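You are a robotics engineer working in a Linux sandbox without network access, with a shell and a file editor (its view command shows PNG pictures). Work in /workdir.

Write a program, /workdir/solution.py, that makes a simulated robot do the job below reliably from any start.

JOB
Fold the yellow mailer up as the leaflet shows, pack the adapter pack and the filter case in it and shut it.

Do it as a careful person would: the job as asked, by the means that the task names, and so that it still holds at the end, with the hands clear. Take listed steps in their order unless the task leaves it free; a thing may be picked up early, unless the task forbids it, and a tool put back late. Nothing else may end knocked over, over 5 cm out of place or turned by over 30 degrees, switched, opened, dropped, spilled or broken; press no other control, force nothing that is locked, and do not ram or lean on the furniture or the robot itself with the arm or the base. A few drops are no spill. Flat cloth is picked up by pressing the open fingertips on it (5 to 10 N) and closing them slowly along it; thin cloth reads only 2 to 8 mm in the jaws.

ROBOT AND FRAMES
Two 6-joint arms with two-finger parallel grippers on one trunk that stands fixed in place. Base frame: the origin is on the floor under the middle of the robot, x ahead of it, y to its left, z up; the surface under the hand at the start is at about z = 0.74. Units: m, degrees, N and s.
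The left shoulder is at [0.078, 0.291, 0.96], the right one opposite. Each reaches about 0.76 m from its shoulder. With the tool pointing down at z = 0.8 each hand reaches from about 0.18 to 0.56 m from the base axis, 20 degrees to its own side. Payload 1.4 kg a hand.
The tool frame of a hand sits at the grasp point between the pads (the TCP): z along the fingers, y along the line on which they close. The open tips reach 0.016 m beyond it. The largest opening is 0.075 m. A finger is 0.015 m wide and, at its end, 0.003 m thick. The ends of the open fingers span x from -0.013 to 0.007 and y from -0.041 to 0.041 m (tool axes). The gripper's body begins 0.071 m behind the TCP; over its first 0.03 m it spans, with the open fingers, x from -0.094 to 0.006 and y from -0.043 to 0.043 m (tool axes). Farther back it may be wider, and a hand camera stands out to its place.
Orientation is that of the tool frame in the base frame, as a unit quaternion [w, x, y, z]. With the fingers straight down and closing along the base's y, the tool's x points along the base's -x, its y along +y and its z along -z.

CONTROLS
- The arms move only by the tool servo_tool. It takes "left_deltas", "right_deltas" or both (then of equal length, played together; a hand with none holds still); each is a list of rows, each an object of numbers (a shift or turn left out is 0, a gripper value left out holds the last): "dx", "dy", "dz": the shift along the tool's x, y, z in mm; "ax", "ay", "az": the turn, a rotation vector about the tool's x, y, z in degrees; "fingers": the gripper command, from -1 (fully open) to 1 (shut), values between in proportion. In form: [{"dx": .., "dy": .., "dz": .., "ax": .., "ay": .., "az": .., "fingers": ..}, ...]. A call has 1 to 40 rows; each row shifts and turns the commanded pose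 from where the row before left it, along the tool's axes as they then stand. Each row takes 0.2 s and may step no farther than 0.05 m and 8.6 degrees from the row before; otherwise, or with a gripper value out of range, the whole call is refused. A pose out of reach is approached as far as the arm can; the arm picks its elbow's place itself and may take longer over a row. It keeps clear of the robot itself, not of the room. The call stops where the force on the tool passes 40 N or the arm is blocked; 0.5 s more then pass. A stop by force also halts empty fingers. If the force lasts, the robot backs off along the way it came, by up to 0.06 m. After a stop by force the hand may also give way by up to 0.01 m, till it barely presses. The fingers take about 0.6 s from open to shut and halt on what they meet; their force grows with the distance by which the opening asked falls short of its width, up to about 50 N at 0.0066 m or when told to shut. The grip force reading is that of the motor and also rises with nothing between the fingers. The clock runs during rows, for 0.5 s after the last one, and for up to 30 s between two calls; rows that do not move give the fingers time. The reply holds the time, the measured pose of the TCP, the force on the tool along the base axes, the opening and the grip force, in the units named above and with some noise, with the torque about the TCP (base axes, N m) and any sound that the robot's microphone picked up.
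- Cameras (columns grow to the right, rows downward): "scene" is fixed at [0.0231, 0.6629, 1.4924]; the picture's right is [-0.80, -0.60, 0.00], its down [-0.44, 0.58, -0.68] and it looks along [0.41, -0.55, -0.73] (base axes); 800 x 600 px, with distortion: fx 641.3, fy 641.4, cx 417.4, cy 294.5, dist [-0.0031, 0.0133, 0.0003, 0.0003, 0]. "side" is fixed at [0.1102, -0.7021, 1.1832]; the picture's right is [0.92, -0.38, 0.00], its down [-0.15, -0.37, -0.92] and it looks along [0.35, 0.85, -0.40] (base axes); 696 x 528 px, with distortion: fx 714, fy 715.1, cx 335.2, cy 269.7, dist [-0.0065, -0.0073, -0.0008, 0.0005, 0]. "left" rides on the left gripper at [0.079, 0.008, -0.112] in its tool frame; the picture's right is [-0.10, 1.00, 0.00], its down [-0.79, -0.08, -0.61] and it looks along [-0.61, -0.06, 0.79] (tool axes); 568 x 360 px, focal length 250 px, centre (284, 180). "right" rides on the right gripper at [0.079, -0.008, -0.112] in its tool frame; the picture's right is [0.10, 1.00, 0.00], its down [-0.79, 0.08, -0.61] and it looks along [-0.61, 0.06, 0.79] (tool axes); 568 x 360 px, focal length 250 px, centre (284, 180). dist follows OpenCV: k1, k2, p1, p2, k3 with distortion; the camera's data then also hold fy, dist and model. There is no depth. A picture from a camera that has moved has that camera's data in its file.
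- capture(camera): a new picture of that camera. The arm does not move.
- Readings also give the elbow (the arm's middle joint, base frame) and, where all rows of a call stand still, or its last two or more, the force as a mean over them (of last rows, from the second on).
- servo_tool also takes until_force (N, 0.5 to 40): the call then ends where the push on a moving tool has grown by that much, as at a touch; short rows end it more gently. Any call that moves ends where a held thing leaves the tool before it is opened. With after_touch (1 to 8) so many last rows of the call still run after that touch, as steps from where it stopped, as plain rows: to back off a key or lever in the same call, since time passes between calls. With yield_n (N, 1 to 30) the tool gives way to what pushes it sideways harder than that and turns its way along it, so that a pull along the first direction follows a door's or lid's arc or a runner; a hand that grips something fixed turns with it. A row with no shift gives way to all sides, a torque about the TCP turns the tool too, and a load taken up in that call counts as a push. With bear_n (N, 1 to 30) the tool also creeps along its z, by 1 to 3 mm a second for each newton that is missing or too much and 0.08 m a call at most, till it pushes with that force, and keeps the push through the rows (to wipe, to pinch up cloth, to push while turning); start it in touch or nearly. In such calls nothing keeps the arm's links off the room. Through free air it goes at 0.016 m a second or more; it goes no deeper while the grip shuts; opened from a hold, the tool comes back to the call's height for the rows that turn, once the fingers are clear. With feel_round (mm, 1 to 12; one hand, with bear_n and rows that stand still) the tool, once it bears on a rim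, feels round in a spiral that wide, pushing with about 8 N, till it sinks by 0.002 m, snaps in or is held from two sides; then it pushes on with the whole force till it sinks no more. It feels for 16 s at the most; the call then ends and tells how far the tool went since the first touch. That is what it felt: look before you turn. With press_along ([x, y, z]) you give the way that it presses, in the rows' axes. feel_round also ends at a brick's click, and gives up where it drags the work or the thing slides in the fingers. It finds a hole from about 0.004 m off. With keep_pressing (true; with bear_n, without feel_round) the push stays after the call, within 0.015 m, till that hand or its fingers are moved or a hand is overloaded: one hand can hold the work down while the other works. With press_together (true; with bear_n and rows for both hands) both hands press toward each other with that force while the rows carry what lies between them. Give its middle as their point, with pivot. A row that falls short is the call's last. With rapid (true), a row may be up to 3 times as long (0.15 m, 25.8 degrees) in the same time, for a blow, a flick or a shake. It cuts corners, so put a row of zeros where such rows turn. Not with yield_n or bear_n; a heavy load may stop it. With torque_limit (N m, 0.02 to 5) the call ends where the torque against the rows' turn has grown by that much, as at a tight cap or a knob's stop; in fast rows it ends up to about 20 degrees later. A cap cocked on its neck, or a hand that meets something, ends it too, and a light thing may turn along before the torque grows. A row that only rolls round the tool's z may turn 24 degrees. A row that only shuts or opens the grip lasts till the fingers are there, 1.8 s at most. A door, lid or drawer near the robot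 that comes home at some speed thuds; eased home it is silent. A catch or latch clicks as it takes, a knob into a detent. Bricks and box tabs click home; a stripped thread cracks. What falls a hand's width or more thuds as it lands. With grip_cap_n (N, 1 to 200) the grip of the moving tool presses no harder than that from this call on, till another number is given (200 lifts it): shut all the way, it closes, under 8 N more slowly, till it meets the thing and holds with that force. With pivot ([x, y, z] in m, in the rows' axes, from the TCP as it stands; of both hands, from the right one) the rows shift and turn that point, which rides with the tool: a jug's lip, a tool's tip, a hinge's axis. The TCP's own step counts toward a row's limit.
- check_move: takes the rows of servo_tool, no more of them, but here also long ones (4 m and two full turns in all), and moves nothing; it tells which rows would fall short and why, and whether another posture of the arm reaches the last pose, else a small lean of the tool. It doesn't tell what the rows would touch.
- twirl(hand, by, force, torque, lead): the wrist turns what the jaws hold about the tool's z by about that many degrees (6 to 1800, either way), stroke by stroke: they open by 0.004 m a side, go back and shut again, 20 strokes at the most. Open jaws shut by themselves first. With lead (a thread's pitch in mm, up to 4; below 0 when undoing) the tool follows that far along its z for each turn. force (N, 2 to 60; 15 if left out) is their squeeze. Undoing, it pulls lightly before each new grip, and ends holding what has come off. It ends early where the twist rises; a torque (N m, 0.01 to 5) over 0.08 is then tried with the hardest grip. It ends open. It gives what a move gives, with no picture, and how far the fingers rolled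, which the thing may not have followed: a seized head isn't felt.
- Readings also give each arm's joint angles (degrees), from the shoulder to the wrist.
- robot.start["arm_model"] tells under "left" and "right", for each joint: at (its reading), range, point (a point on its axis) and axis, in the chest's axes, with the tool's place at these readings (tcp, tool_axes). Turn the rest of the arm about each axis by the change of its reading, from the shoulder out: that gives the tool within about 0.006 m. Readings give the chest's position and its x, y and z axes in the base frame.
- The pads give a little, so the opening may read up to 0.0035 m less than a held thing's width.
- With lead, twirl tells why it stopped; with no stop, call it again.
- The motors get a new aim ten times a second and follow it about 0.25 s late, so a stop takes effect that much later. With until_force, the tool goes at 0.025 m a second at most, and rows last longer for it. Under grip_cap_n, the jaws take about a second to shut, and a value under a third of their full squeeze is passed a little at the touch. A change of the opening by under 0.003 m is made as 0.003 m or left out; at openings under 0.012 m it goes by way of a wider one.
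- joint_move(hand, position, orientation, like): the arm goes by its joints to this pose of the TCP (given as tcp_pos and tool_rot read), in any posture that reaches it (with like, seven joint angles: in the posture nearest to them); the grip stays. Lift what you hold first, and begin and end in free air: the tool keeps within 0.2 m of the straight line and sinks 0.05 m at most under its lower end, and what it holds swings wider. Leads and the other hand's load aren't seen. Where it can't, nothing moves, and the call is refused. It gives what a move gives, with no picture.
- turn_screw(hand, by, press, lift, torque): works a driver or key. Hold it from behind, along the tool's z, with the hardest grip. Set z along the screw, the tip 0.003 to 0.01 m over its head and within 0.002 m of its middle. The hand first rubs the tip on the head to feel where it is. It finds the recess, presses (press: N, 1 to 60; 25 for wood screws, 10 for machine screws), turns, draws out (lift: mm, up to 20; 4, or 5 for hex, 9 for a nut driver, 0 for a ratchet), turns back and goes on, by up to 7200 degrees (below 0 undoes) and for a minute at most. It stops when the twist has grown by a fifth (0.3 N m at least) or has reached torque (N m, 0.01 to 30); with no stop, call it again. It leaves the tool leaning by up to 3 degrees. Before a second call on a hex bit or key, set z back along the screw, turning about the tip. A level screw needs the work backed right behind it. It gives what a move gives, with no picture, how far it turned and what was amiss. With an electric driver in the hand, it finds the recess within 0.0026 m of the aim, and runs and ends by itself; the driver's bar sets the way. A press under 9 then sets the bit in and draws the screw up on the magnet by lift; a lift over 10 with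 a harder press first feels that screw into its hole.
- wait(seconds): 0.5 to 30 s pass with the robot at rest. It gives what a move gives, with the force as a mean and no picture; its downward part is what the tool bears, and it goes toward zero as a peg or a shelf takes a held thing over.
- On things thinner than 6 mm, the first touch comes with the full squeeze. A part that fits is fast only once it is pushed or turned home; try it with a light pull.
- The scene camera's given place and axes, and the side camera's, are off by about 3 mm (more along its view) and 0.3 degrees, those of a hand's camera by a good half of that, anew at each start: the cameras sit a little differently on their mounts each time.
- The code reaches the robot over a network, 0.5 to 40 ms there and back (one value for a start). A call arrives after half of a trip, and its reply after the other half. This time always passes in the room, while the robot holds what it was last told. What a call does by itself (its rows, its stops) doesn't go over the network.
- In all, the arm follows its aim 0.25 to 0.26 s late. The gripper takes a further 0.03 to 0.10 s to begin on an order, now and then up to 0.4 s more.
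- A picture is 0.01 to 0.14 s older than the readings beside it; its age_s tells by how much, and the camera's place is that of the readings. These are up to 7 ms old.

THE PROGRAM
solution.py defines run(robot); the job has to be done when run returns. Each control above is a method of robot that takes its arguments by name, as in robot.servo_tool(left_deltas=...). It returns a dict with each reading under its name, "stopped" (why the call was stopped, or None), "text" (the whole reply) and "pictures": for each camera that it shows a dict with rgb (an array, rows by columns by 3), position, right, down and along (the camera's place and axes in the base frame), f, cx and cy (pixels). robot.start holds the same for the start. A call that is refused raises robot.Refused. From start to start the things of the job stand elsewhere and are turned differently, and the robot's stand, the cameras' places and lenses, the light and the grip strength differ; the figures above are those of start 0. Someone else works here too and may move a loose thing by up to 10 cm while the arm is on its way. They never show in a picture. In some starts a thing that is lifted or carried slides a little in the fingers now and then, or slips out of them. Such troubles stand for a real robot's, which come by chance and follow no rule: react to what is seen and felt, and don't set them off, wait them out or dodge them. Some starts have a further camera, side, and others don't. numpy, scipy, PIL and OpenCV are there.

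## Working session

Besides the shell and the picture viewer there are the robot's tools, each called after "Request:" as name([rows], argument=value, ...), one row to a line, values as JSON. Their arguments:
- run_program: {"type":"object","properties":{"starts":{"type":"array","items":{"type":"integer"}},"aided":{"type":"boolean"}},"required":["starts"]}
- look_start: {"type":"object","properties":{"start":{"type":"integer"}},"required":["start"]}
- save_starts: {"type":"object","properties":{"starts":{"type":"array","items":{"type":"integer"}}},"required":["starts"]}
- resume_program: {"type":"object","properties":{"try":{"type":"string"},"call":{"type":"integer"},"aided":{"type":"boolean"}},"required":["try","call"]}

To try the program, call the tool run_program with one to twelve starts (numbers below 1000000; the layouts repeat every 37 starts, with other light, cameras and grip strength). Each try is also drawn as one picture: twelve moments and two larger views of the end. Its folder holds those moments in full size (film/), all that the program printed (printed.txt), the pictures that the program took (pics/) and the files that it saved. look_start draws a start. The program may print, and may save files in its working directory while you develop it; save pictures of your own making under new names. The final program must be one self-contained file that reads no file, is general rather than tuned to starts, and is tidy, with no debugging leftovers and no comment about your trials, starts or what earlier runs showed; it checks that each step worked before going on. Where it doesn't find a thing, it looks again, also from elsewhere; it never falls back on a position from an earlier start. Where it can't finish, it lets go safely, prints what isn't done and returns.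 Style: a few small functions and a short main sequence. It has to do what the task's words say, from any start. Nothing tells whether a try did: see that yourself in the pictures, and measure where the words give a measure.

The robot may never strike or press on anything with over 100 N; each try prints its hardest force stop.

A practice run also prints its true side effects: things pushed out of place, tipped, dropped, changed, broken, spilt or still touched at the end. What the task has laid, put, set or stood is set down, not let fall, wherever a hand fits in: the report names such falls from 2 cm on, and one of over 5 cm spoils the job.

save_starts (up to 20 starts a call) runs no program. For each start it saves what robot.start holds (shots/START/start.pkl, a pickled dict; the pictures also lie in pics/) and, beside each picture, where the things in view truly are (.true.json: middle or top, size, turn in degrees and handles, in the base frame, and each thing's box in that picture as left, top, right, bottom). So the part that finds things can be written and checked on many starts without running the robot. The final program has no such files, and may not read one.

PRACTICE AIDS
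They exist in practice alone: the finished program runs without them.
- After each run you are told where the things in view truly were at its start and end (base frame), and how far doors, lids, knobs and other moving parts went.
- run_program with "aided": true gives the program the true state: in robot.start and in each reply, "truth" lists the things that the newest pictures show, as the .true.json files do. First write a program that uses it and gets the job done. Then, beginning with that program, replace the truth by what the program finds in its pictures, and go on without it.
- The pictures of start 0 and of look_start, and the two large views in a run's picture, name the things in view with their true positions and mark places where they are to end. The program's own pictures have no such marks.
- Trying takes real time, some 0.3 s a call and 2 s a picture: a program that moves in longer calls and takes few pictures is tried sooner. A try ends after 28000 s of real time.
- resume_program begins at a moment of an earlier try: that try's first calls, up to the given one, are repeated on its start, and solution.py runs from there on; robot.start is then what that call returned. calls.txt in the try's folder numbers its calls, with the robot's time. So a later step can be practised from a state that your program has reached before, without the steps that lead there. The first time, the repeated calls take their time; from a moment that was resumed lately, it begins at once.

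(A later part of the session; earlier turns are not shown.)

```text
truly, at the end (base frame, m): yellow mailer middle [0.405, 0.143, 0.741], turned -82.0 degrees; adapter pack middle [0.394, 0.176, 0.752], turned -80.0 degrees; yellow mailer inside top [0.409, 0.143, 0.743], turned -82.0 degrees; filter case middle [0.407, 0.107, 0.751], turned -81.0 degrees; yellow mailer right wall top middle [0.418, 0.059, 0.803], turned to 83.0 degrees (shut 90.0, open 0.0); yellow mailer left wall top middle [0.393, 0.227, 0.803], turned to 83.7 degrees (shut 90.0, open 0.0); yellow mailer right front ear middle [0.386, 0.054, 0.771], turned to 89.5 degrees (shut 90.0, open 0.0); yellow mailer left front ear middle [0.361, 0.222, 0.771], turned to 89.5 degrees (shut 90.0, open 0.0); yellow mailer right outer wall middle [0.418, 0.055, 0.772], turned to 89.6 degrees (shut 90.0, open 0.0); yellow mailer left outer wall middle [0.392, 0.23, 0.772], turned to 89.6 degrees (shut 90.0, open 0.0); yellow mailer right lid wing middle [0.417, 0.067, 0.778], turned to 90.1 degrees (shut 90.0, open 0.0); yellow mailer right inner wall middle [0.417, 0.062, 0.773], turned to 96.3 degrees (shut 90.0, open 0.0); yellow mailer left lid wing middle [0.395, 0.217, 0.778], turned to 94.7 degrees (shut 90.0, open 0.0); yellow mailer left inner wall middle [0.393, 0.223, 0.773], turned to 95.6 degrees (shut 90.0, open 0.0); yellow mailer right back ear middle [0.448, 0.063, 0.77], turned to 89.5 degrees (shut 90.0, open 0.0); yellow mailer left back ear middle [0.423, 0.232, 0.77], turned to 89.5 degrees (shut 90.0, open 0.0)
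truly, parts that move: yellow mailer left inner wall turns from 90 (shut) to 0 (open) degrees: 0 at the start, 0 to 109.7 on the way, 95.6 at the end; yellow mailer left wall top turns from 90 (shut) to 0 (open) degrees: 0 at the start, -0.3 to 99.2 on the way, 83.7 at the end; yellow mailer left front ear turns from 90 (shut) to 0 (open) degrees: -0 at the start, -10.1 to 144.7 on the way, 89.5 at the end; yellow mailer left outer wall turns from 90 (shut) to 0 (open) degrees: -0 at the start, -0 to 90.4 on the way, 89.6 at the end; yellow mailer left back ear turns from 90 (shut) to 0 (open) degrees: 0 at the start, -55.9 to 139.7 on the way, 89.5 at the end; yellow mailer front wall turns from 90 (shut) to 0 (open) degrees: 0 at the start, 0 to 139.7 on the way, 89.2 at the end; yellow mailer back wall turns from 90 (shut) to 0 (open) degrees: -0 at the start, -0.2 to 155.4 on the way, 91.2 at the end; yellow mailer left lid wing turns from 90 (shut) to 0 (open) degrees: 0 at the start, 0 to 159.1 on the way, 94.7 at the end
  solved 2.3 [5, 5] [464.5 244.6  23.7] [467. 241.  23.]
slide the mailer within reach x3
  solved 2.2 [5, 5] [404.3 194.2  12.6] [407. 190.  12.]

start 2987: the program ran to its end; ended at 630 s after 306 calls; force stops 0; side effects: none; picture: runs/120_start2987/film.png
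truly, at the start (base frame, m): yellow mailer middle [0.364, 0.107, 0.741], turned -107.0 degrees; adapter pack middle [0.314, -0.3, 0.753], turned -177.0 degrees; yellow mailer inside top [0.368, 0.106, 0.743], turned -107.0 degrees; filter case middle [0.31, -0.21, 0.752], turned -177.0 degrees; goods tray middle [0.312, -0.255, 0.746], turned -177.0 degrees; yellow mailer right inner wall middle [0.31, -0.071, 0.741], turned to 0.0 degrees (shut 90.0, open 0.0); yellow mailer right front ear middle [0.25, 0.027, 0.741], turned to -0.0 degrees (shut 90.0, open 0.0); yellow mailer front wall middle [0.281, 0.133, 0.741], turned to 0.0 degrees (shut 90.0, open 0.0); yellow mailer right wall top middle [0.32, -0.039, 0.741], turned to 0.0 degrees (shut 90.0, open 0.0); yellow mailer right outer wall middle [0.33, -0.006, 0.741], turned to -0.0 degrees (shut 90.0, open 0.0); yellow mailer right back ear middle [0.414, -0.023, 0.741], turned to 0.0 degrees (shut 90.0, open 0.0); yellow mailer right lid wing middle [0.501, -0.038, 0.741], turned to 0.0 degrees (shut 90.0, open 0.0); yellow mailer left front ear middle [0.314, 0.237, 0.741], turned to -0.0 degrees (shut 90.0, open 0.0); yellow mailer back wall middle [0.447, 0.082, 0.741], turned to -0.0 degrees (shut 90.0, open 0.0); yellow mailer left outer wall middle [0.399, 0.221, 0.741], turned to -0.0 degrees (shut 90.0, open 0.0); yellow mailer left wall top middle [0.408, 0.254, 0.741], turned to 0.0 degrees (shut 90.0, open 0.0)
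truly, at the end (base frame, m): yellow mailer middle [0.405, 0.149, 0.741], turned -82.0 degrees; adapter pack middle [0.399, 0.187, 0.752], turned 98.0 degrees; yellow mailer inside top [0.409, 0.15, 0.743], turned -82.0 degrees; filter case middle [0.412, 0.116, 0.751], turned 98.0 degrees; yellow mailer right wall top middle [0.417, 0.065, 0.803], turned to 82.2 degrees (shut 90.0, open 0.0); yellow mailer left wall top middle [0.393, 0.234, 0.803], turned to 84.3 degrees (shut 90.0, open 0.0); yellow mailer right front ear middle [0.385, 0.06, 0.771], turned to 89.5 degrees (shut 90.0, open 0.0); yellow mailer left front ear middle [0.361, 0.229, 0.771], turned to 89.5 degrees (shut 90.0, open 0.0); yellow mailer right outer wall middle [0.417, 0.062, 0.772], turned to 89.6 degrees (shut 90.0, open 0.0); yellow mailer right lid wing middle [0.416, 0.073, 0.778], turned to 89.6 degrees (shut 90.0, open 0.0); yellow mailer left outer wall middle [0.392, 0.237, 0.772], turned to 89.6 degrees (shut 90.0, open 0.0); yellow mailer right inner wall middle [0.416, 0.069, 0.773], turned to 97.1 degrees (shut 90.0, open 0.0); yellow mailer left lid wing middle [0.394, 0.225, 0.778], turned to 90.8 degrees (shut 90.0, open 0.0); yellow mailer left inner wall middle [0.393, 0.23, 0.773], turned to 95.0 degrees (shut 90.0, open 0.0); yellow mailer right back ear middle [0.447, 0.069, 0.77], turned to 89.5 degrees (shut 90.0, open 0.0); yellow mailer left back ear middle [0.423, 0.238, 0.77], turned to 89.5 degrees (shut 90.0, open 0.0)
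truly, parts that move: yellow mailer right inner wall turns from 90 (shut) to 0 (open) degrees: 0 at the start, 0 to 110.3 on the way, 97.1 at the end; yellow mailer right front ear turns from 90 (shut) to 0 (open) degrees: -0 at the start, -10.7 to 143.5 on the way, 89.5 at the end; yellow mailer front wall turns from 90 (shut) to 0 (open) degrees: 0 at the start, 0 to 140 on the way, 89.2 at the end; yellow mailer right wall top turns from 90 (shut) to 0 (open) degrees: 0 at the start, -0.5 to 99.3 on the way, 82.2 at the end; yellow mailer right outer wall turns from 90 (shut) to 0 (open) degrees: -0 at the start, -0.4 to 90.4 on the way, 89.6 at the end; yellow mailer right back ear turns from 90 (shut) to 0 (open) degrees: 0 at the start, -58.1 to 137.1 on the way, 89.5 at the end; yellow mailer right lid wing turns from 90 (shut) to 0 (open) degrees: 0 at the start, 0 to 150.6 on the way, 89.6 at the end; yellow mailer left front ear turns from 90 (shut) to 0 (open) degrees: -0 at the start, -10.7 to 143 on the way, 89.5 at the end
  solved 2.0 [5, 5] [359.1 107.2 -16.8] [364. 107. -17.]
slide the mailer within reach x2
  solved 1.9 [5, 5] [390.4 149.9   7.2] [397. 149.   7.]
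pack the filter case: the filter case is not in the fingers
pack the filter case x2

start 2988: the program ran to its end; ended at 644 s after 319 calls; force stops 0; side effects: none; picture: runs/120_start2988/film.png
truly, at the start (base frame, m): yellow mailer middle [0.341, 0.097, 0.741], turned -92.0 degrees; adapter pack middle [0.437, -0.265, 0.753], turned 117.0 degrees; yellow mailer inside top [0.345, 0.097, 0.743], turned -92.0 degrees; filter case middle [0.517, -0.224, 0.752], turned 117.0 degrees; yellow mailer front wall middle [0.255, 0.1, 0.741], turned to 0.0 degrees (shut 90.0, open 0.0); yellow mailer back wall middle [0.428, 0.093, 0.741], turned to -0.0 degrees (shut 90.0, open 0.0); yellow mailer left outer wall middle [0.346, 0.216, 0.741], turned to -0.0 degrees (shut 90.0, open 0.0); yellow mailer left front ear middle [0.26, 0.21, 0.741], turned to -0.0 degrees (shut 90.0, open 0.0); yellow mailer right outer wall middle [0.336, -0.022, 0.741], turned to -0.0 degrees (shut 90.0, open 0.0); yellow mailer right front ear middle [0.251, -0.009, 0.741], turned to -0.0 degrees (shut 90.0, open 0.0); yellow mailer left wall top middle [0.348, 0.249, 0.741], turned to 0.0 degrees (shut 90.0, open 0.0); yellow mailer left back ear middle [0.432, 0.203, 0.741], turned to 0.0 degrees (shut 90.0, open 0.0); yellow mailer right back ear middle [0.422, -0.017, 0.741], turned to 0.0 degrees (shut 90.0, open 0.0); yellow mailer right wall top middle [0.335, -0.056, 0.741], turned to 0.0 degrees (shut 90.0, open 0.0); yellow mailer left inner wall middle [0.349, 0.283, 0.741], turned to 0.0 degrees (shut 90.0, open 0.0); yellow mailer lid middle [0.514, 0.089, 0.741], turned to -0.0 degrees (shut 90.0, open 0.0)
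truly, at the end (base frame, m): yellow mailer middle [0.416, 0.144, 0.741], turned -81.0 degrees; adapter pack middle [0.407, 0.18, 0.752], turned 101.0 degrees; yellow mailer inside top [0.42, 0.145, 0.743], turned -81.0 degrees; filter case middle [0.418, 0.109, 0.751], turned 100.0 degrees; yellow mailer right wall top middle [0.429, 0.06, 0.803], turned to 82.3 degrees (shut 90.0, open 0.0); yellow mailer left wall top middle [0.402, 0.229, 0.803], turned to 83.3 degrees (shut 90.0, open 0.0); yellow mailer right front ear middle [0.397, 0.055, 0.771], turned to 89.5 degrees (shut 90.0, open 0.0); yellow mailer left front ear middle [0.371, 0.224, 0.771], turned to 89.5 degrees (shut 90.0, open 0.0); yellow mailer right outer wall middle [0.429, 0.057, 0.772], turned to 89.6 degrees (shut 90.0, open 0.0); yellow mailer right lid wing middle [0.428, 0.069, 0.778], turned to 91.6 degrees (shut 90.0, open 0.0); yellow mailer right inner wall middle [0.428, 0.064, 0.773], turned to 96.9 degrees (shut 90.0, open 0.0); yellow mailer left outer wall middle [0.402, 0.232, 0.772], turned to 89.6 degrees (shut 90.0, open 0.0); yellow mailer left lid wing middle [0.404, 0.221, 0.778], turned to 89.0 degrees (shut 90.0, open 0.0); yellow mailer left inner wall middle [0.403, 0.225, 0.773], turned to 96.0 degrees (shut 90.0, open 0.0); yellow mailer right back ear middle [0.459, 0.065, 0.77], turned to 89.5 degrees (shut 90.0, open 0.0); yellow mailer left back ear middle [0.433, 0.233, 0.77], turned to 89.5 degrees (shut 90.0, open 0.0)
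truly, parts that move: yellow mailer front wall turns from 90 (shut) to 0 (open) degrees: 0 at the start, 0 to 141.1 on the way, 89.2 at the end; yellow mailer back wall turns from 90 (shut) to 0 (open) degrees: -0 at the start, -0.4 to 158.6 on the way, 91.2 at the end; yellow mailer left outer wall turns from 90 (shut) to 0 (open) degrees: -0 at the start, -0 to 90.4 on the way, 89.6 at the end; yellow mailer left front ear turns from 90 (shut) to 0 (open) degrees: -0 at the start, -12.9 to 140.7 on the way, 89.5 at the end; yellow mailer right outer wall turns from 90 (shut) to 0 (open) degrees: -0 at the start, -0.6 to 90.4 on the way, 89.6 at the end; yellow mailer right front ear turns from 90 (shut) to 0 (open) degrees: -0 at the start, -12.9 to 142 on the way, 89.5 at the end; yellow mailer left wall top turns from 90 (shut) to 0 (open) degrees: 0 at the start, -0.4 to 99 on the way, 83.3 at the end; yellow mailer left back ear turns from 90 (shut) to 0 (open) degrees: 0 at the start, -66.5 to 144.2 on the way, 89.5 at the end
  solved 1.8 [5, 5] [337.9  98.   -2.4] [341.  97.  -2.]
slide the mailer within reach x2
  solved 1.9 [5, 5] [391.  147.8   7.7] [397. 147.   8.]
  !STOP 155 roll_side stopped in row 7 (left hand): the held thing left the tool; the commanded pose is now the measured o
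  !STOP 176 roll_side stopped in row 7 (right hand): the held thing left the tool; the commanded pose is now the measured 
  !STOP 200 bring stopped in row 5 (right hand): the held thing left the tool; the commanded pose is now the measured 
pack the adapter pack: the arm stopped: stopped in row 5 (right hand): the held thing left the tool; the commanded pose is now the measured one
pack the adapter pack x2

start 2989: the program ran to its end; ended at 701 s after 350 calls; force stops 0; side effects: none; picture: runs/120_start2989/film.png
truly, at the start (base frame, m): yellow mailer middle [0.458, 0.245, 0.741], turned -18.0 degrees; adapter pack middle [0.519, -0.089, 0.753], turned 100.0 degrees; yellow mailer inside top [0.459, 0.249, 0.743], turned -18.0 degrees; filter case middle [0.608, -0.074, 0.752], turned 100.0 degrees; yellow mailer left front ear middle [0.327, 0.197, 0.741], turned to -0.0 degrees (shut 90.0, open 0.0); yellow mailer left wall top middle [0.312, 0.291, 0.741], turned to -0.0 degrees (shut 90.0, open 0.0); yellow mailer left outer wall middle [0.344, 0.281, 0.741], turned to -0.0 degrees (shut 90.0, open 0.0); yellow mailer left inner wall middle [0.28, 0.302, 0.741], turned to -0.0 degrees (shut 90.0, open 0.0); yellow mailer left back ear middle [0.379, 0.36, 0.741], turned to 0.0 degrees (shut 90.0, open 0.0); yellow mailer front wall middle [0.431, 0.162, 0.741], turned to 0.0 degrees (shut 90.0, open 0.0); yellow mailer back wall middle [0.484, 0.328, 0.741], turned to -0.0 degrees (shut 90.0, open 0.0); yellow mailer left lid wing middle [0.416, 0.44, 0.741], turned to 0.0 degrees (shut 90.0, open 0.0); yellow mailer right front ear middle [0.536, 0.13, 0.741], turned to -0.0 degrees (shut 90.0, open 0.0); yellow mailer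 lid middle [0.51, 0.409, 0.741], turned to -0.0 degrees (shut 90.0, open 0.0); yellow mailer right outer wall middle [0.571, 0.208, 0.741], turned to -0.0 degrees (shut 90.0, open 0.0); yellow mailer right back ear middle [0.589, 0.293, 0.741], turned to 0.0 degrees (shut 90.0, open 0.0)
truly, at the end (base frame, m): yellow mailer middle [0.395, 0.148, 0.741], turned -80.0 degrees; adapter pack middle [0.386, 0.187, 0.752], turned 101.0 degrees; yellow mailer inside top [0.399, 0.149, 0.743], turned -80.0 degrees; filter case middle [0.397, 0.114, 0.751], turned 101.0 degrees; yellow mailer left wall top middle [0.38, 0.232, 0.803], turned to 83.8 degrees (shut 90.0, open 0.0); yellow mailer right wall top middle [0.41, 0.064, 0.803], turned to 82.5 degrees (shut 90.0, open 0.0); yellow mailer left front ear middle [0.348, 0.226, 0.771], turned to 89.5 degrees (shut 90.0, open 0.0); yellow mailer right front ear middle [0.379, 0.058, 0.771], turned to 89.5 degrees (shut 90.0, open 0.0); yellow mailer left outer wall middle [0.379, 0.235, 0.772], turned to 89.6 degrees (shut 90.0, open 0.0); yellow mailer right outer wall middle [0.411, 0.061, 0.772], turned to 89.6 degrees (shut 90.0, open 0.0); yellow mailer left lid wing middle [0.382, 0.223, 0.778], turned to 90.9 degrees (shut 90.0, open 0.0); yellow mailer left inner wall middle [0.38, 0.228, 0.773], turned to 95.5 degrees (shut 90.0, open 0.0); yellow mailer right lid wing middle [0.409, 0.073, 0.778], turned to 92.7 degrees (shut 90.0, open 0.0); yellow mailer right inner wall middle [0.41, 0.068, 0.773], turned to 96.7 degrees (shut 90.0, open 0.0); yellow mailer left back ear middle [0.41, 0.237, 0.77], turned to 89.5 degrees (shut 90.0, open 0.0); yellow mailer right back ear middle [0.441, 0.07, 0.77], turned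 to 89.5 degrees (shut 90.0, open 0.0)
truly, parts that move: yellow mailer left front ear turns from 90 (shut) to 0 (open) degrees: -0 at the start, -14.7 to 144.4 on the way, 89.5 at the end; yellow mailer left wall top turns from 90 (shut) to 0 (open) degrees: -0 at the start, -0.5 to 99.2 on the way, 83.8 at the end; yellow mailer left outer wall turns from 90 (shut) to 0 (open) degrees: -0 at the start, -0.1 to 90.4 on the way, 89.6 at the end; yellow mailer left inner wall turns from 90 (shut) to 0 (open) degrees: -0 at the start, -0.1 to 110 on the way, 95.5 at the end; yellow mailer left back ear turns from 90 (shut) to 0 (open) degrees: 0 at the start, -57.3 to 143 on the way, 89.5 at the end; yellow mailer front wall turns from 90 (shut) to 0 (open) degrees: 0 at the start, 0 to 142 on the way, 89.2 at the end; yellow mailer back wall turns from 90 (shut) to 0 (open) degrees: -0 at the start, -0.2 to 155.8 on the way, 91.2 at the end; yellow mailer left lid wing turns from 90 (shut) to 0 (open) degrees: 0 at the start, 0 to 152.7 on the way, 90.9 at the end
  solved 2.6 [5, 5] [464.3 242.7  71.6] [458. 245.  72.]
slide the mailer within reach x4
  solved 2.7 [5, 5] [398.2 178.1  10.6] [390. 183.  11.]
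fold the front wall x4

start 2990: the program ran to its end; ended at 647 s after 312 calls; force stops 0; side effects: none; picture: runs/120_start2990/film.png
truly, at the start (base frame, m): yellow mailer middle [0.437, 0.189, 0.741], turned -118.0 degrees; adapter pack middle [0.453, -0.196, 0.753], turned -171.0 degrees; yellow mailer inside top [0.44, 0.187, 0.743], turned -118.0 degrees; filter case middle [0.438, -0.108, 0.752], turned -171.0 degrees; yellow mailer right front ear middle [0.31, 0.131, 0.741], turned to -0.0 degrees (shut 90.0, open 0.0); yellow mailer right outer wall middle [0.382, 0.084, 0.741], turned to -0.0 degrees (shut 90.0, open 0.0); yellow mailer front wall middle [0.36, 0.229, 0.741], turned to 0.0 degrees (shut 90.0, open 0.0); yellow mailer right wall top middle [0.366, 0.054, 0.741], turned to 0.0 degrees (shut 90.0, open 0.0); yellow mailer right inner wall middle [0.351, 0.024, 0.741], turned to 0.0 degrees (shut 90.0, open 0.0); yellow mailer right back ear middle [0.462, 0.052, 0.741], turned to 0.0 degrees (shut 90.0, open 0.0); yellow mailer back wall middle [0.514, 0.149, 0.741], turned to -0.0 degrees (shut 90.0, open 0.0); yellow mailer left front ear middle [0.412, 0.326, 0.741], turned to -0.0 degrees (shut 90.0, open 0.0); yellow mailer left outer wall middle [0.492, 0.295, 0.741], turned to -0.0 degrees (shut 90.0, open 0.0); yellow mailer right lid wing middle [0.544, 0.021, 0.741], turned to 0.0 degrees (shut 90.0, open 0.0); yellow mailer left wall top middle [0.507, 0.325, 0.741], turned to 0.0 degrees (shut 90.0, open 0.0); yellow mailer left back ear middle [0.563, 0.247, 0.741], turned to 0.0 degrees (shut 90.0, open 0.0)
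truly, at the end (base frame, m): yellow mailer middle [0.405, 0.143, 0.741], turned -80.0 degrees; adapter pack middle [0.399, 0.179, 0.752], turned 100.0 degrees; yellow mailer inside top [0.409, 0.144, 0.743], turned -80.0 degrees; filter case middle [0.416, 0.111, 0.751], turned -170.0 degrees; yellow mailer right wall top middle [0.42, 0.059, 0.803], turned to 82.4 degrees (shut 90.0, open 0.0); yellow mailer left wall top middle [0.39, 0.227, 0.803], turned to 84.1 degrees (shut 90.0, open 0.0); yellow mailer right front ear middle [0.388, 0.054, 0.771], turned to 89.5 degrees (shut 90.0, open 0.0); yellow mailer left front ear middle [0.359, 0.222, 0.771], turned to 89.5 degrees (shut 90.0, open 0.0); yellow mailer right outer wall middle [0.42, 0.056, 0.772], turned to 89.6 degrees (shut 90.0, open 0.0); yellow mailer left outer wall middle [0.39, 0.23, 0.772], turned to 89.6 degrees (shut 90.0, open 0.0); yellow mailer right lid wing middle [0.419, 0.068, 0.778], turned to 92.3 degrees (shut 90.0, open 0.0); yellow mailer right inner wall middle [0.419, 0.063, 0.773], turned to 96.9 degrees (shut 90.0, open 0.0); yellow mailer left lid wing middle [0.393, 0.217, 0.778], turned to 94.4 degrees (shut 90.0, open 0.0); yellow mailer left inner wall middle [0.391, 0.223, 0.773], turned to 95.2 degrees (shut 90.0, open 0.0); yellow mailer right back ear middle [0.45, 0.065, 0.77], turned to 89.5 degrees (shut 90.0, open 0.0); yellow mailer left back ear middle [0.421, 0.232, 0.77], turned to 89.5 degrees (shut 90.0, open 0.0)
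truly, parts that move: yellow mailer right front ear turns from 90 (shut) to 0 (open) degrees: -0 at the start, -16.4 to 141.3 on the way, 89.5 at the end; yellow mailer right outer wall turns from 90 (shut) to 0 (open) degrees: -0 at the start, -0.4 to 90.4 on the way, 89.6 at the end; yellow mailer front wall turns from 90 (shut) to 0 (open) degrees: 0 at the start, 0 to 142.3 on the way, 89.2 at the end; yellow mailer right wall top turns from 90 (shut) to 0 (open) degrees: 0 at the start, -0.6 to 99.6 on the way, 82.4 at the end; yellow mailer right inner wall turns from 90 (shut) to 0 (open) degrees: 0 at the start, 0 to 110.1 on the way, 96.9 at the end; yellow mailer right back ear turns from 90 (shut) to 0 (open) degrees: 0 at the start, -56.7 to 140.4 on the way, 89.5 at the end; yellow mailer back wall turns from 90 (shut) to 0 (open) degrees: -0 at the start, -0.6 to 155.6 on the way, 91.2 at the end; yellow mailer left front ear turns from 90 (shut) to 0 (open) degrees: -0 at the start, -16.4 to 129.9 on the way, 89.5 at the end
  solved 2.5 [5, 5] [436.3 188.2 -27.4] [437. 189. -28.]
slide the mailer within reach x2
  solved 2.3 [5, 5] [394.6 172.9   7.7] [395. 172.   7.]
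fold the left ears x2

start 2991: the program ran to its end; ended at 681 s after 325 calls; force stops 0; side effects: none; picture: runs/120_start2991/film.png
truly, at the start (base frame, m): yellow mailer middle [0.318, 0.261, 0.741], turned -56.0 degrees; adapter pack middle [0.538, -0.079, 0.753], turned -115.0 degrees; yellow mailer inside top [0.321, 0.263, 0.743], turned -56.0 degrees; filter case middle [0.456, -0.041, 0.752], turned -115.0 degrees; yellow mailer left outer wall middle [0.252, 0.36, 0.741], turned to -0.0 degrees (shut 90.0, open 0.0); yellow mailer front wall middle [0.246, 0.213, 0.741], turned to 0.0 degrees (shut 90.0, open 0.0); yellow mailer left front ear middle [0.186, 0.305, 0.741], turned to -0.0 degrees (shut 90.0, open 0.0); yellow mailer left wall top middle [0.233, 0.388, 0.741], turned to 0.0 degrees (shut 90.0, open 0.0); yellow mailer back wall middle [0.39, 0.309, 0.741], turned to -0.0 degrees (shut 90.0, open 0.0); yellow mailer left back ear middle [0.328, 0.4, 0.741], turned to 0.0 degrees (shut 90.0, open 0.0); yellow mailer left inner wall middle [0.215, 0.416, 0.741], turned to 0.0 degrees (shut 90.0, open 0.0); yellow mailer right outer wall middle [0.384, 0.162, 0.741], turned to -0.0 degrees (shut 90.0, open 0.0); yellow mailer right front ear middle [0.307, 0.122, 0.741], turned to -0.0 degrees (shut 90.0, open 0.0); yellow mailer right back ear middle [0.45, 0.217, 0.741], turned to 0.0 degrees (shut 90.0, open 0.0); yellow mailer lid middle [0.462, 0.356, 0.741], turned to -0.0 degrees (shut 90.0, open 0.0); yellow mailer right wall top middle [0.402, 0.134, 0.741], turned to 0.0 degrees (shut 90.0, open 0.0)
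truly, at the end (base frame, m): yellow mailer middle [0.416, 0.144, 0.741], turned -82.0 degrees; adapter pack middle [0.409, 0.181, 0.752], turned -80.0 degrees; yellow mailer inside top [0.42, 0.145, 0.743], turned -82.0 degrees; filter case middle [0.424, 0.111, 0.751], turned -170.0 degrees; yellow mailer right wall top middle [0.429, 0.06, 0.803], turned to 83.8 degrees (shut 90.0, open 0.0); yellow mailer left wall top middle [0.404, 0.229, 0.803], turned to 83.4 degrees (shut 90.0, open 0.0); yellow mailer right front ear middle [0.397, 0.056, 0.771], turned to 89.5 degrees (shut 90.0, open 0.0); yellow mailer left front ear middle [0.372, 0.224, 0.771], turned to 89.5 degrees (shut 90.0, open 0.0); yellow mailer right outer wall middle [0.429, 0.057, 0.772], turned to 89.6 degrees (shut 90.0, open 0.0); yellow mailer right lid wing middle [0.427, 0.069, 0.779], turned to 92.7 degrees (shut 90.0, open 0.0); yellow mailer left outer wall middle [0.403, 0.232, 0.772], turned to 89.6 degrees (shut 90.0, open 0.0); yellow mailer left lid wing middle [0.405, 0.221, 0.779], turned to 89.6 degrees (shut 90.0, open 0.0); yellow mailer right inner wall middle [0.428, 0.064, 0.773], turned to 95.5 degrees (shut 90.0, open 0.0); yellow mailer left inner wall middle [0.404, 0.225, 0.773], turned to 95.9 degrees (shut 90.0, open 0.0); yellow mailer right back ear middle [0.459, 0.065, 0.77], turned to 89.5 degrees (shut 90.0, open 0.0); yellow mailer left back ear middle [0.434, 0.233, 0.77], turned to 89.5 degrees (shut 90.0, open 0.0)
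truly, parts that move: yellow mailer left outer wall turns from 90 (shut) to 0 (open) degrees: -0 at the start, -0 to 90.4 on the way, 89.6 at the end; yellow mailer front wall turns from 90 (shut) to 0 (open) degrees: 0 at the start, 0 to 140.2 on the way, 89.1 at the end; yellow mailer left front ear turns from 90 (shut) to 0 (open) degrees: -0 at the start, -11 to 141 on the way, 89.5 at the end; yellow mailer left wall top turns from 90 (shut) to 0 (open) degrees: 0 at the start, -0.3 to 99.1 on the way, 83.4 at the end; yellow mailer back wall turns from 90 (shut) to 0 (open) degrees: -0 at the start, -0.2 to 155.7 on the way, 91.3 at the end; yellow mailer left back ear turns from 90 (shut) to 0 (open) degrees: 0 at the start, -56.9 to 141.3 on the way, 89.5 at the end; yellow mailer left inner wall turns from 90 (shut) to 0 (open) degrees: 0 at the start, 0 to 104.9 on the way, 95.9 at the end; yellow mailer right outer wall turns from 90 (shut) to 0 (open) degrees: -0 at the start, -0.3 to 90.4 on the way, 89.6 at the end
  solved 3.0 [5, 5] [317.2 265.6  34.2] [318. 261.  34.]
slide the mailer within reach x3
  solved 2.7 [5, 5] [399.3 259.2  13.7] [401. 253.  13.]
fold the right lid wing x2

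start 2992: the program ran to its end; ended at 621 s after 306 calls; force stops 0; side effects: none; picture: runs/120_start2992/film.png
truly, at the start (base frame, m): yellow mailer middle [0.444, 0.1, 0.741], turned -109.0 degrees; adapter pack middle [0.443, -0.251, 0.753], turned 126.0 degrees; yellow mailer inside top [0.447, 0.099, 0.743], turned -109.0 degrees; filter case middle [0.516, -0.199, 0.752], turned 126.0 degrees; yellow mailer left front ear middle [0.399, 0.232, 0.741], turned to -0.0 degrees (shut 90.0, open 0.0); yellow mailer left inner wall middle [0.504, 0.276, 0.741], turned to 0.0 degrees (shut 90.0, open 0.0); yellow mailer left wall top middle [0.494, 0.245, 0.741], turned to 0.0 degrees (shut 90.0, open 0.0); yellow mailer left outer wall middle [0.482, 0.213, 0.741], turned to -0.0 degrees (shut 90.0, open 0.0); goods tray middle [0.479, -0.225, 0.746], turned 126.0 degrees; yellow mailer front wall middle [0.362, 0.129, 0.741], turned to 0.0 degrees (shut 90.0, open 0.0); yellow mailer left back ear middle [0.56, 0.176, 0.741], turned to 0.0 degrees (shut 90.0, open 0.0)
truly, at the end (base frame, m): yellow mailer middle [0.414, 0.14, 0.741], turned -82.0 degrees; adapter pack middle [0.406, 0.173, 0.752], turned 99.0 degrees; yellow mailer inside top [0.418, 0.14, 0.743], turned -82.0 degrees; filter case middle [0.423, 0.104, 0.751], turned 99.0 degrees; yellow mailer left wall top middle [0.402, 0.224, 0.803], turned to 82.6 degrees (shut 90.0, open 0.0); yellow mailer right wall top middle [0.425, 0.055, 0.803], turned to 81.7 degrees (shut 90.0, open 0.0); yellow mailer left front ear middle [0.37, 0.219, 0.771], turned to 89.5 degrees (shut 90.0, open 0.0); yellow mailer right front ear middle [0.394, 0.051, 0.771],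 turned to 89.5 degrees (shut 90.0, open 0.0); yellow mailer left outer wall middle [0.401, 0.227, 0.772], turned to 89.6 degrees (shut 90.0, open 0.0); yellow mailer left lid wing middle [0.404, 0.214, 0.778], turned to 95.7 degrees (shut 90.0, open 0.0); yellow mailer left inner wall middle [0.402, 0.22, 0.773], turned to 96.6 degrees (shut 90.0, open 0.0); yellow mailer right outer wall middle [0.426, 0.052, 0.772], turned to 89.6 degrees (shut 90.0, open 0.0); yellow mailer right lid wing middle [0.425, 0.064, 0.778], turned to 92.2 degrees (shut 90.0, open 0.0); yellow mailer right inner wall middle [0.425, 0.059, 0.773], turned to 97.6 degrees (shut 90.0, open 0.0); yellow mailer left back ear middle [0.432, 0.228, 0.77], turned to 89.5 degrees (shut 90.0, open 0.0); yellow mailer right back ear middle [0.456, 0.06, 0.77], turned to 89.5 degrees (shut 90.0, open 0.0)
truly, parts that move: yellow mailer left front ear turns from 90 (shut) to 0 (open) degrees: -0 at the start, -11.5 to 144.8 on the way, 89.5 at the end; yellow mailer left inner wall turns from 90 (shut) to 0 (open) degrees: 0 at the start, 0 to 111.4 on the way, 96.6 at the end; yellow mailer left wall top turns from 90 (shut) to 0 (open) degrees: 0 at the start, -0.5 to 99.3 on the way, 82.6 at the end; yellow mailer left outer wall turns from 90 (shut) to 0 (open) degrees: -0 at the start, -0 to 90.4 on the way, 89.6 at the end; yellow mailer front wall turns from 90 (shut) to 0 (open) degrees: 0 at the start, 0 to 140.4 on the way, 89.2 at the end; yellow mailer left back ear turns from 90 (shut) to 0 (open) degrees: 0 at the start, -59.3 to 146.3 on the way, 89.5 at the end; yellow mailer right inner wall turns from 90 (shut) to 0 (open) degrees: 0 at the start, 0 to 110.5 on the way, 97.6 at the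 end; yellow mailer right wall top turns from 90 (shut) to 0 (open) degrees: 0 at the start, -0.4 to 99.4 on the way, 81.7 at the end
  solved 1.8 [5, 5] [437.6 102.  -19. ] [444. 100. -19.]
slide the mailer within reach x3
  solved 2.1 [5, 5] [399.7 139.7   7.5] [407. 137.   7.]

start 2993: the program ran to its end; ended at 659 s after 338 calls; force stops 0; side effects: none; picture: runs/120_start2993/film.png
truly, at the start (base frame, m): yellow mailer middle [0.301, 0.151, 0.741], turned -19.0 degrees; adapter pack middle [0.285, -0.273, 0.753], turned 26.0 degrees; yellow mailer inside top [0.302, 0.155, 0.743], turned -19.0 degrees; filter case middle [0.325, -0.353, 0.752], turned 26.0 degrees; yellow mailer front wall middle [0.272, 0.069, 0.741], turned to 0.0 degrees (shut 90.0, open 0.0); yellow mailer left front ear middle [0.169, 0.107, 0.741], turned to -0.0 degrees (shut 90.0, open 0.0); yellow mailer right front ear middle [0.377, 0.034, 0.741], turned to -0.0 degrees (shut 90.0, open 0.0); yellow mailer left outer wall middle [0.189, 0.19, 0.741], turned to -0.0 degrees (shut 90.0, open 0.0); yellow mailer right outer wall middle [0.413, 0.112, 0.741], turned to -0.0 degrees (shut 90.0, open 0.0); yellow mailer left wall top middle [0.157, 0.202, 0.741], turned to -0.0 degrees (shut 90.0, open 0.0); yellow mailer right wall top middle [0.445, 0.101, 0.741], turned to 0.0 degrees (shut 90.0, open 0.0); yellow mailer back wall middle [0.33, 0.233, 0.741], turned to -0.0 degrees (shut 90.0, open 0.0); yellow mailer left inner wall middle [0.125, 0.213, 0.741], turned to -0.0 degrees (shut 90.0, open 0.0); yellow mailer right inner wall middle [0.477, 0.09, 0.741], turned to 0.0 degrees (shut 90.0, open 0.0); yellow mailer left back ear middle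 [0.226, 0.268, 0.741], turned to 0.0 degrees (shut 90.0, open 0.0); yellow mailer right back ear middle [0.433, 0.196, 0.741], turned to 0.0 degrees (shut 90.0, open 0.0)
truly, at the end (base frame, m): yellow mailer middle [0.386, 0.15, 0.741], turned -81.0 degrees; adapter pack middle [0.372, 0.185, 0.752], turned 100.0 degrees; yellow mailer inside top [0.39, 0.151, 0.743], turned -81.0 degrees; filter case middle [0.384, 0.113, 0.751], turned 101.0 degrees; yellow mailer right wall top middle [0.4, 0.066, 0.803], turned to 81.8 degrees (shut 90.0, open 0.0); yellow mailer left wall top middle [0.372, 0.234, 0.803], turned to 83.8 degrees (shut 90.0, open 0.0); yellow mailer right front ear middle [0.368, 0.061, 0.771], turned to 89.5 degrees (shut 90.0, open 0.0); yellow mailer right outer wall middle [0.4, 0.063, 0.772], turned to 89.6 degrees (shut 90.0, open 0.0); yellow mailer left outer wall middle [0.371, 0.237, 0.772], turned to 89.6 degrees (shut 90.0, open 0.0); yellow mailer right lid wing middle [0.399, 0.074, 0.778], turned to 89.4 degrees (shut 90.0, open 0.0); yellow mailer right inner wall middle [0.399, 0.07, 0.773], turned to 97.4 degrees (shut 90.0, open 0.0); yellow mailer left lid wing middle [0.374, 0.225, 0.778], turned to 93.2 degrees (shut 90.0, open 0.0); yellow mailer left inner wall middle [0.373, 0.23, 0.773], turned to 95.5 degrees (shut 90.0, open 0.0); yellow mailer right back ear middle [0.43, 0.071, 0.77], turned to 89.5 degrees (shut 90.0, open 0.0); yellow mailer lid middle [0.386, 0.15, 0.8], turned to 91.2 degrees (shut 90.0, open 0.0); yellow mailer front wall middle [0.33, 0.141, 0.772], turned to 89.2 degrees (shut 90.0, open 0.0)
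truly, parts that move: yellow mailer front wall turns from 90 (shut) to 0 (open) degrees: 0 at the start, -0.1 to 140.1 on the way, 89.2 at the end; yellow mailer left front ear turns from 90 (shut) to 0 (open) degrees: -0 at the start, -10.7 to 143.2 on the way, 89.5 at the end; yellow mailer right front ear turns from 90 (shut) to 0 (open) degrees: -0 at the start, -10.7 to 143.4 on the way, 89.5 at the end; yellow mailer left outer wall turns from 90 (shut) to 0 (open) degrees: -0 at the start, -0.1 to 90.4 on the way, 89.6 at the end; yellow mailer right outer wall turns from 90 (shut) to 0 (open) degrees: -0 at the start, -0 to 90.4 on the way, 89.6 at the end; yellow mailer left wall top turns from 90 (shut) to 0 (open) degrees: -0 at the start, -0.3 to 98.9 on the way, 83.8 at the end; yellow mailer right wall top turns from 90 (shut) to 0 (open) degrees: 0 at the start, -0.6 to 99.5 on the way, 81.8 at the end; yellow mailer back wall turns from 90 (shut) to 0 (open) degrees: -0 at the start, -0.2 to 155.1 on the way, 91.2 at the end
  solved 2.7 [5, 5] [304.2 150.9  70.7] [301. 151.  71.]
slide the mailer within reach x5
  solved 2.9 [5, 5] [350.1 143.9  11.6] [345. 144.  11.]
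  !STOP 202 roll_side stopped in row 7 (left hand): the held thing left the tool; the commanded pose is now the measured o

start 2994: the program ran to its end; ended at 609 s after 302 calls; force stops 0; side effects: none; picture: runs/120_start2994/film.png
truly, at the start (base frame, m): yellow mailer middle [0.371, 0.017, 0.741], turned -87.0 degrees; adapter pack middle [0.537, -0.299, 0.753], turned -126.0 degrees; yellow mailer inside top [0.375, 0.017, 0.743], turned -87.0 degrees; filter case middle [0.463, -0.247, 0.752], turned -126.0 degrees; yellow mailer left front ear middle [0.279, 0.122, 0.741], turned to -0.0 degrees (shut 90.0, open 0.0); yellow mailer front wall middle [0.284, 0.012, 0.741], turned to 0.0 degrees (shut 90.0, open 0.0); yellow mailer left outer wall middle [0.364, 0.136, 0.741], turned to -0.0 degrees (shut 90.0, open 0.0); yellow mailer left wall top middle [0.362, 0.17, 0.741], turned to 0.0 degrees (shut 90.0, open 0.0); yellow mailer left inner wall middle [0.36, 0.203, 0.741], turned to 0.0 degrees (shut 90.0, open 0.0); yellow mailer left back ear middle [0.45, 0.132, 0.741], turned to 0.0 degrees (shut 90.0, open 0.0); yellow mailer back wall middle [0.458, 0.022, 0.741], turned to -0.0 degrees (shut 90.0, open 0.0); yellow mailer right front ear middle [0.291, -0.097, 0.741], turned to -0.0 degrees (shut 90.0, open 0.0); yellow mailer right outer wall middle [0.377, -0.102, 0.741], turned to -0.0 degrees (shut 90.0, open 0.0); yellow mailer right back ear middle [0.462, -0.088, 0.741], turned to 0.0 degrees (shut 90.0, open 0.0); yellow mailer right wall top middle [0.379, -0.135, 0.741], turned to 0.0 degrees (shut 90.0, open 0.0); yellow mailer left lid wing middle [0.538, 0.126, 0.741], turned to 0.0 degrees (shut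 90.0, open 0.0)
truly, at the end (base frame, m): yellow mailer middle [0.392, 0.15, 0.741], turned -84.0 degrees; yellow mailer inside top [0.396, 0.15, 0.743], turned -84.0 degrees; yellow mailer left wall top middle [0.382, 0.235, 0.803], turned to 82.7 degrees (shut 90.0, open 0.0); yellow mailer right wall top middle [0.401, 0.065, 0.803], turned to 82.5 degrees (shut 90.0, open 0.0); yellow mailer left front ear middle [0.351, 0.231, 0.771], turned to 89.5 degrees (shut 90.0, open 0.0); yellow mailer right front ear middle [0.369, 0.062, 0.771], turned to 89.5 degrees (shut 90.0, open 0.0); yellow mailer left outer wall middle [0.382, 0.238, 0.772], turned to 89.6 degrees (shut 90.0, open 0.0); yellow mailer right outer wall middle [0.401, 0.062, 0.772], turned to 89.6 degrees (shut 90.0, open 0.0); yellow mailer left inner wall middle [0.383, 0.231, 0.773], turned to 96.6 degrees (shut 90.0, open 0.0); yellow mailer left lid wing middle [0.384, 0.224, 0.778], turned to 95.5 degrees (shut 90.0, open 0.0); yellow mailer right lid wing middle [0.401, 0.073, 0.778], turned to 89.2 degrees (shut 90.0, open 0.0); yellow mailer right inner wall middle [0.401, 0.069, 0.773], turned to 96.8 degrees (shut 90.0, open 0.0); yellow mailer left back ear middle [0.413, 0.238, 0.77], turned to 89.5 degrees (shut 90.0, open 0.0); yellow mailer right back ear middle [0.432, 0.069, 0.77], turned to 89.5 degrees (shut 90.0, open 0.0); yellow mailer lid middle [0.392, 0.15, 0.8], turned to 91.2 degrees (shut 90.0, open 0.0); yellow mailer front wall middle [0.335, 0.144, 0.772], turned to 89.2 degrees (shut 90.0, open 0.0)
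truly, parts that move: yellow mailer left front ear turns from 90 (shut) to 0 (open) degrees: -0 at the start, -11.6 to 144.2 on the way, 89.5 at the end; yellow mailer front wall turns from 90 (shut) to 0 (open) degrees: 0 at the start, 0 to 140.5 on the way, 89.2 at the end; yellow mailer left outer wall turns from 90 (shut) to 0 (open) degrees: -0 at the start, -0.1 to 90.4 on the way, 89.6 at the end; yellow mailer left wall top turns from 90 (shut) to 0 (open) degrees: 0 at the start, -0.5 to 99.3 on the way, 82.7 at the end; yellow mailer left inner wall turns from 90 (shut) to 0 (open) degrees: 0 at the start, 0 to 110.8 on the way, 96.6 at the end; yellow mailer left back ear turns from 90 (shut) to 0 (open) degrees: 0 at the start, -56.7 to 141.2 on the way, 89.5 at the end; yellow mailer back wall turns from 90 (shut) to 0 (open) degrees: -0 at the start, -0.2 to 155.9 on the way, 91.2 at the end; yellow mailer right front ear turns from 90 (shut) to 0 (open) degrees: -0 at the start, -11.6 to 143.4 on the way, 89.5 at the end
  solved 1.5 [5, 5] [374.3  15.9   3. ] [371.  17.   3.]
slide the mailer within reach x3
  solved 2.3 [5, 5] [391.  143.8   8.5] [387. 145.   9.]

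start 2995: the program ran to its end; ended at 694 s after 343 calls; force stops 0; side effects: none; picture: runs/120_start2995/film.png
truly, at the start (base frame, m): yellow mailer middle [0.454, 0.049, 0.741], turned -121.0 degrees; adapter pack middle [0.544, -0.286, 0.753], turned 86.0 degrees; yellow mailer inside top [0.457, 0.047, 0.743], turned -121.0 degrees; filter case middle [0.634, -0.292, 0.752], turned 86.0 degrees; yellow mailer left front ear middle [0.436, 0.188, 0.741], turned to -0.0 degrees (shut 90.0, open 0.0); yellow mailer left inner wall middle [0.549, 0.209, 0.741], turned to 0.0 degrees (shut 90.0, open 0.0); yellow mailer front wall middle [0.379, 0.094, 0.741], turned to 0.0 degrees (shut 90.0, open 0.0); yellow mailer left wall top middle [0.532, 0.181, 0.741], turned to 0.0 degrees (shut 90.0, open 0.0); yellow mailer left outer wall middle [0.515, 0.152, 0.741], turned to -0.0 degrees (shut 90.0, open 0.0)
truly, at the end (base frame, m): yellow mailer middle [0.414, 0.135, 0.741], turned -83.0 degrees; adapter pack middle [0.41, 0.17, 0.752], turned 98.0 degrees; yellow mailer inside top [0.418, 0.135, 0.743], turned -83.0 degrees; filter case middle [0.421, 0.099, 0.751], turned 98.0 degrees; yellow mailer right wall top middle [0.424, 0.05, 0.803], turned to 83.0 degrees (shut 90.0, open 0.0); yellow mailer left wall top middle [0.404, 0.22, 0.803], turned to 82.5 degrees (shut 90.0, open 0.0); yellow mailer right front ear middle [0.392, 0.047, 0.771], turned to 89.5 degrees (shut 90.0, open 0.0); yellow mailer left front ear middle [0.373, 0.216, 0.771], turned to 89.5 degrees (shut 90.0, open 0.0); yellow mailer right outer wall middle [0.424, 0.047, 0.772], turned to 89.6 degrees (shut 90.0, open 0.0); yellow mailer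 left outer wall middle [0.404, 0.223, 0.772], turned to 89.6 degrees (shut 90.0, open 0.0); yellow mailer right lid wing middle [0.423, 0.06, 0.778], turned to 93.1 degrees (shut 90.0, open 0.0); yellow mailer left lid wing middle [0.406, 0.211, 0.778], turned to 91.5 degrees (shut 90.0, open 0.0); yellow mailer right inner wall middle [0.423, 0.054, 0.773], turned to 96.3 degrees (shut 90.0, open 0.0); yellow mailer left inner wall middle [0.405, 0.216, 0.773], turned to 96.8 degrees (shut 90.0, open 0.0); yellow mailer right back ear middle [0.454, 0.054, 0.77], turned to 89.5 degrees (shut 90.0, open 0.0); yellow mailer left back ear middle [0.435, 0.223, 0.77], turned to 89.5 degrees (shut 90.0, open 0.0)
truly, parts that move: yellow mailer left front ear turns from 90 (shut) to 0 (open) degrees: -0 at the start, -8.3 to 142.3 on the way, 89.5 at the end; yellow mailer left inner wall turns from 90 (shut) to 0 (open) degrees: 0 at the start, 0 to 109.7 on the way, 96.8 at the end; yellow mailer front wall turns from 90 (shut) to 0 (open) degrees: 0 at the start, 0 to 138.9 on the way, 89.2 at the end; yellow mailer left wall top turns from 90 (shut) to 0 (open) degrees: 0 at the start, -0.4 to 98.2 on the way, 82.5 at the end; yellow mailer left outer wall turns from 90 (shut) to 0 (open) degrees: -0 at the start, -0.1 to 90.4 on the way, 89.6 at the end; yellow mailer right inner wall turns from 90 (shut) to 0 (open) degrees: 0 at the start, 0 to 110.3 on the way, 96.3 at the end; yellow mailer right wall top turns from 90 (shut) to 0 (open) degrees: 0 at the start, -0.5 to 99.4 on the way, 83 at the end; yellow mailer right back ear turns from 90 (shut) to 0 (open) degrees: 0 at the start, -56.4 to 142.6 on the way, 89.5 at the end
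  solved 1.5 [5, 5] [446.1  49.6 -31.2] [454.  49. -31.]
slide the mailer within reach x4
  solved 1.4 [5, 5] [393.6 141.9   7.2] [404. 142.   8.]
pack the filter case: the filter case is not in the fingers
pack the filter case x2
fold the left lid wing x2
```

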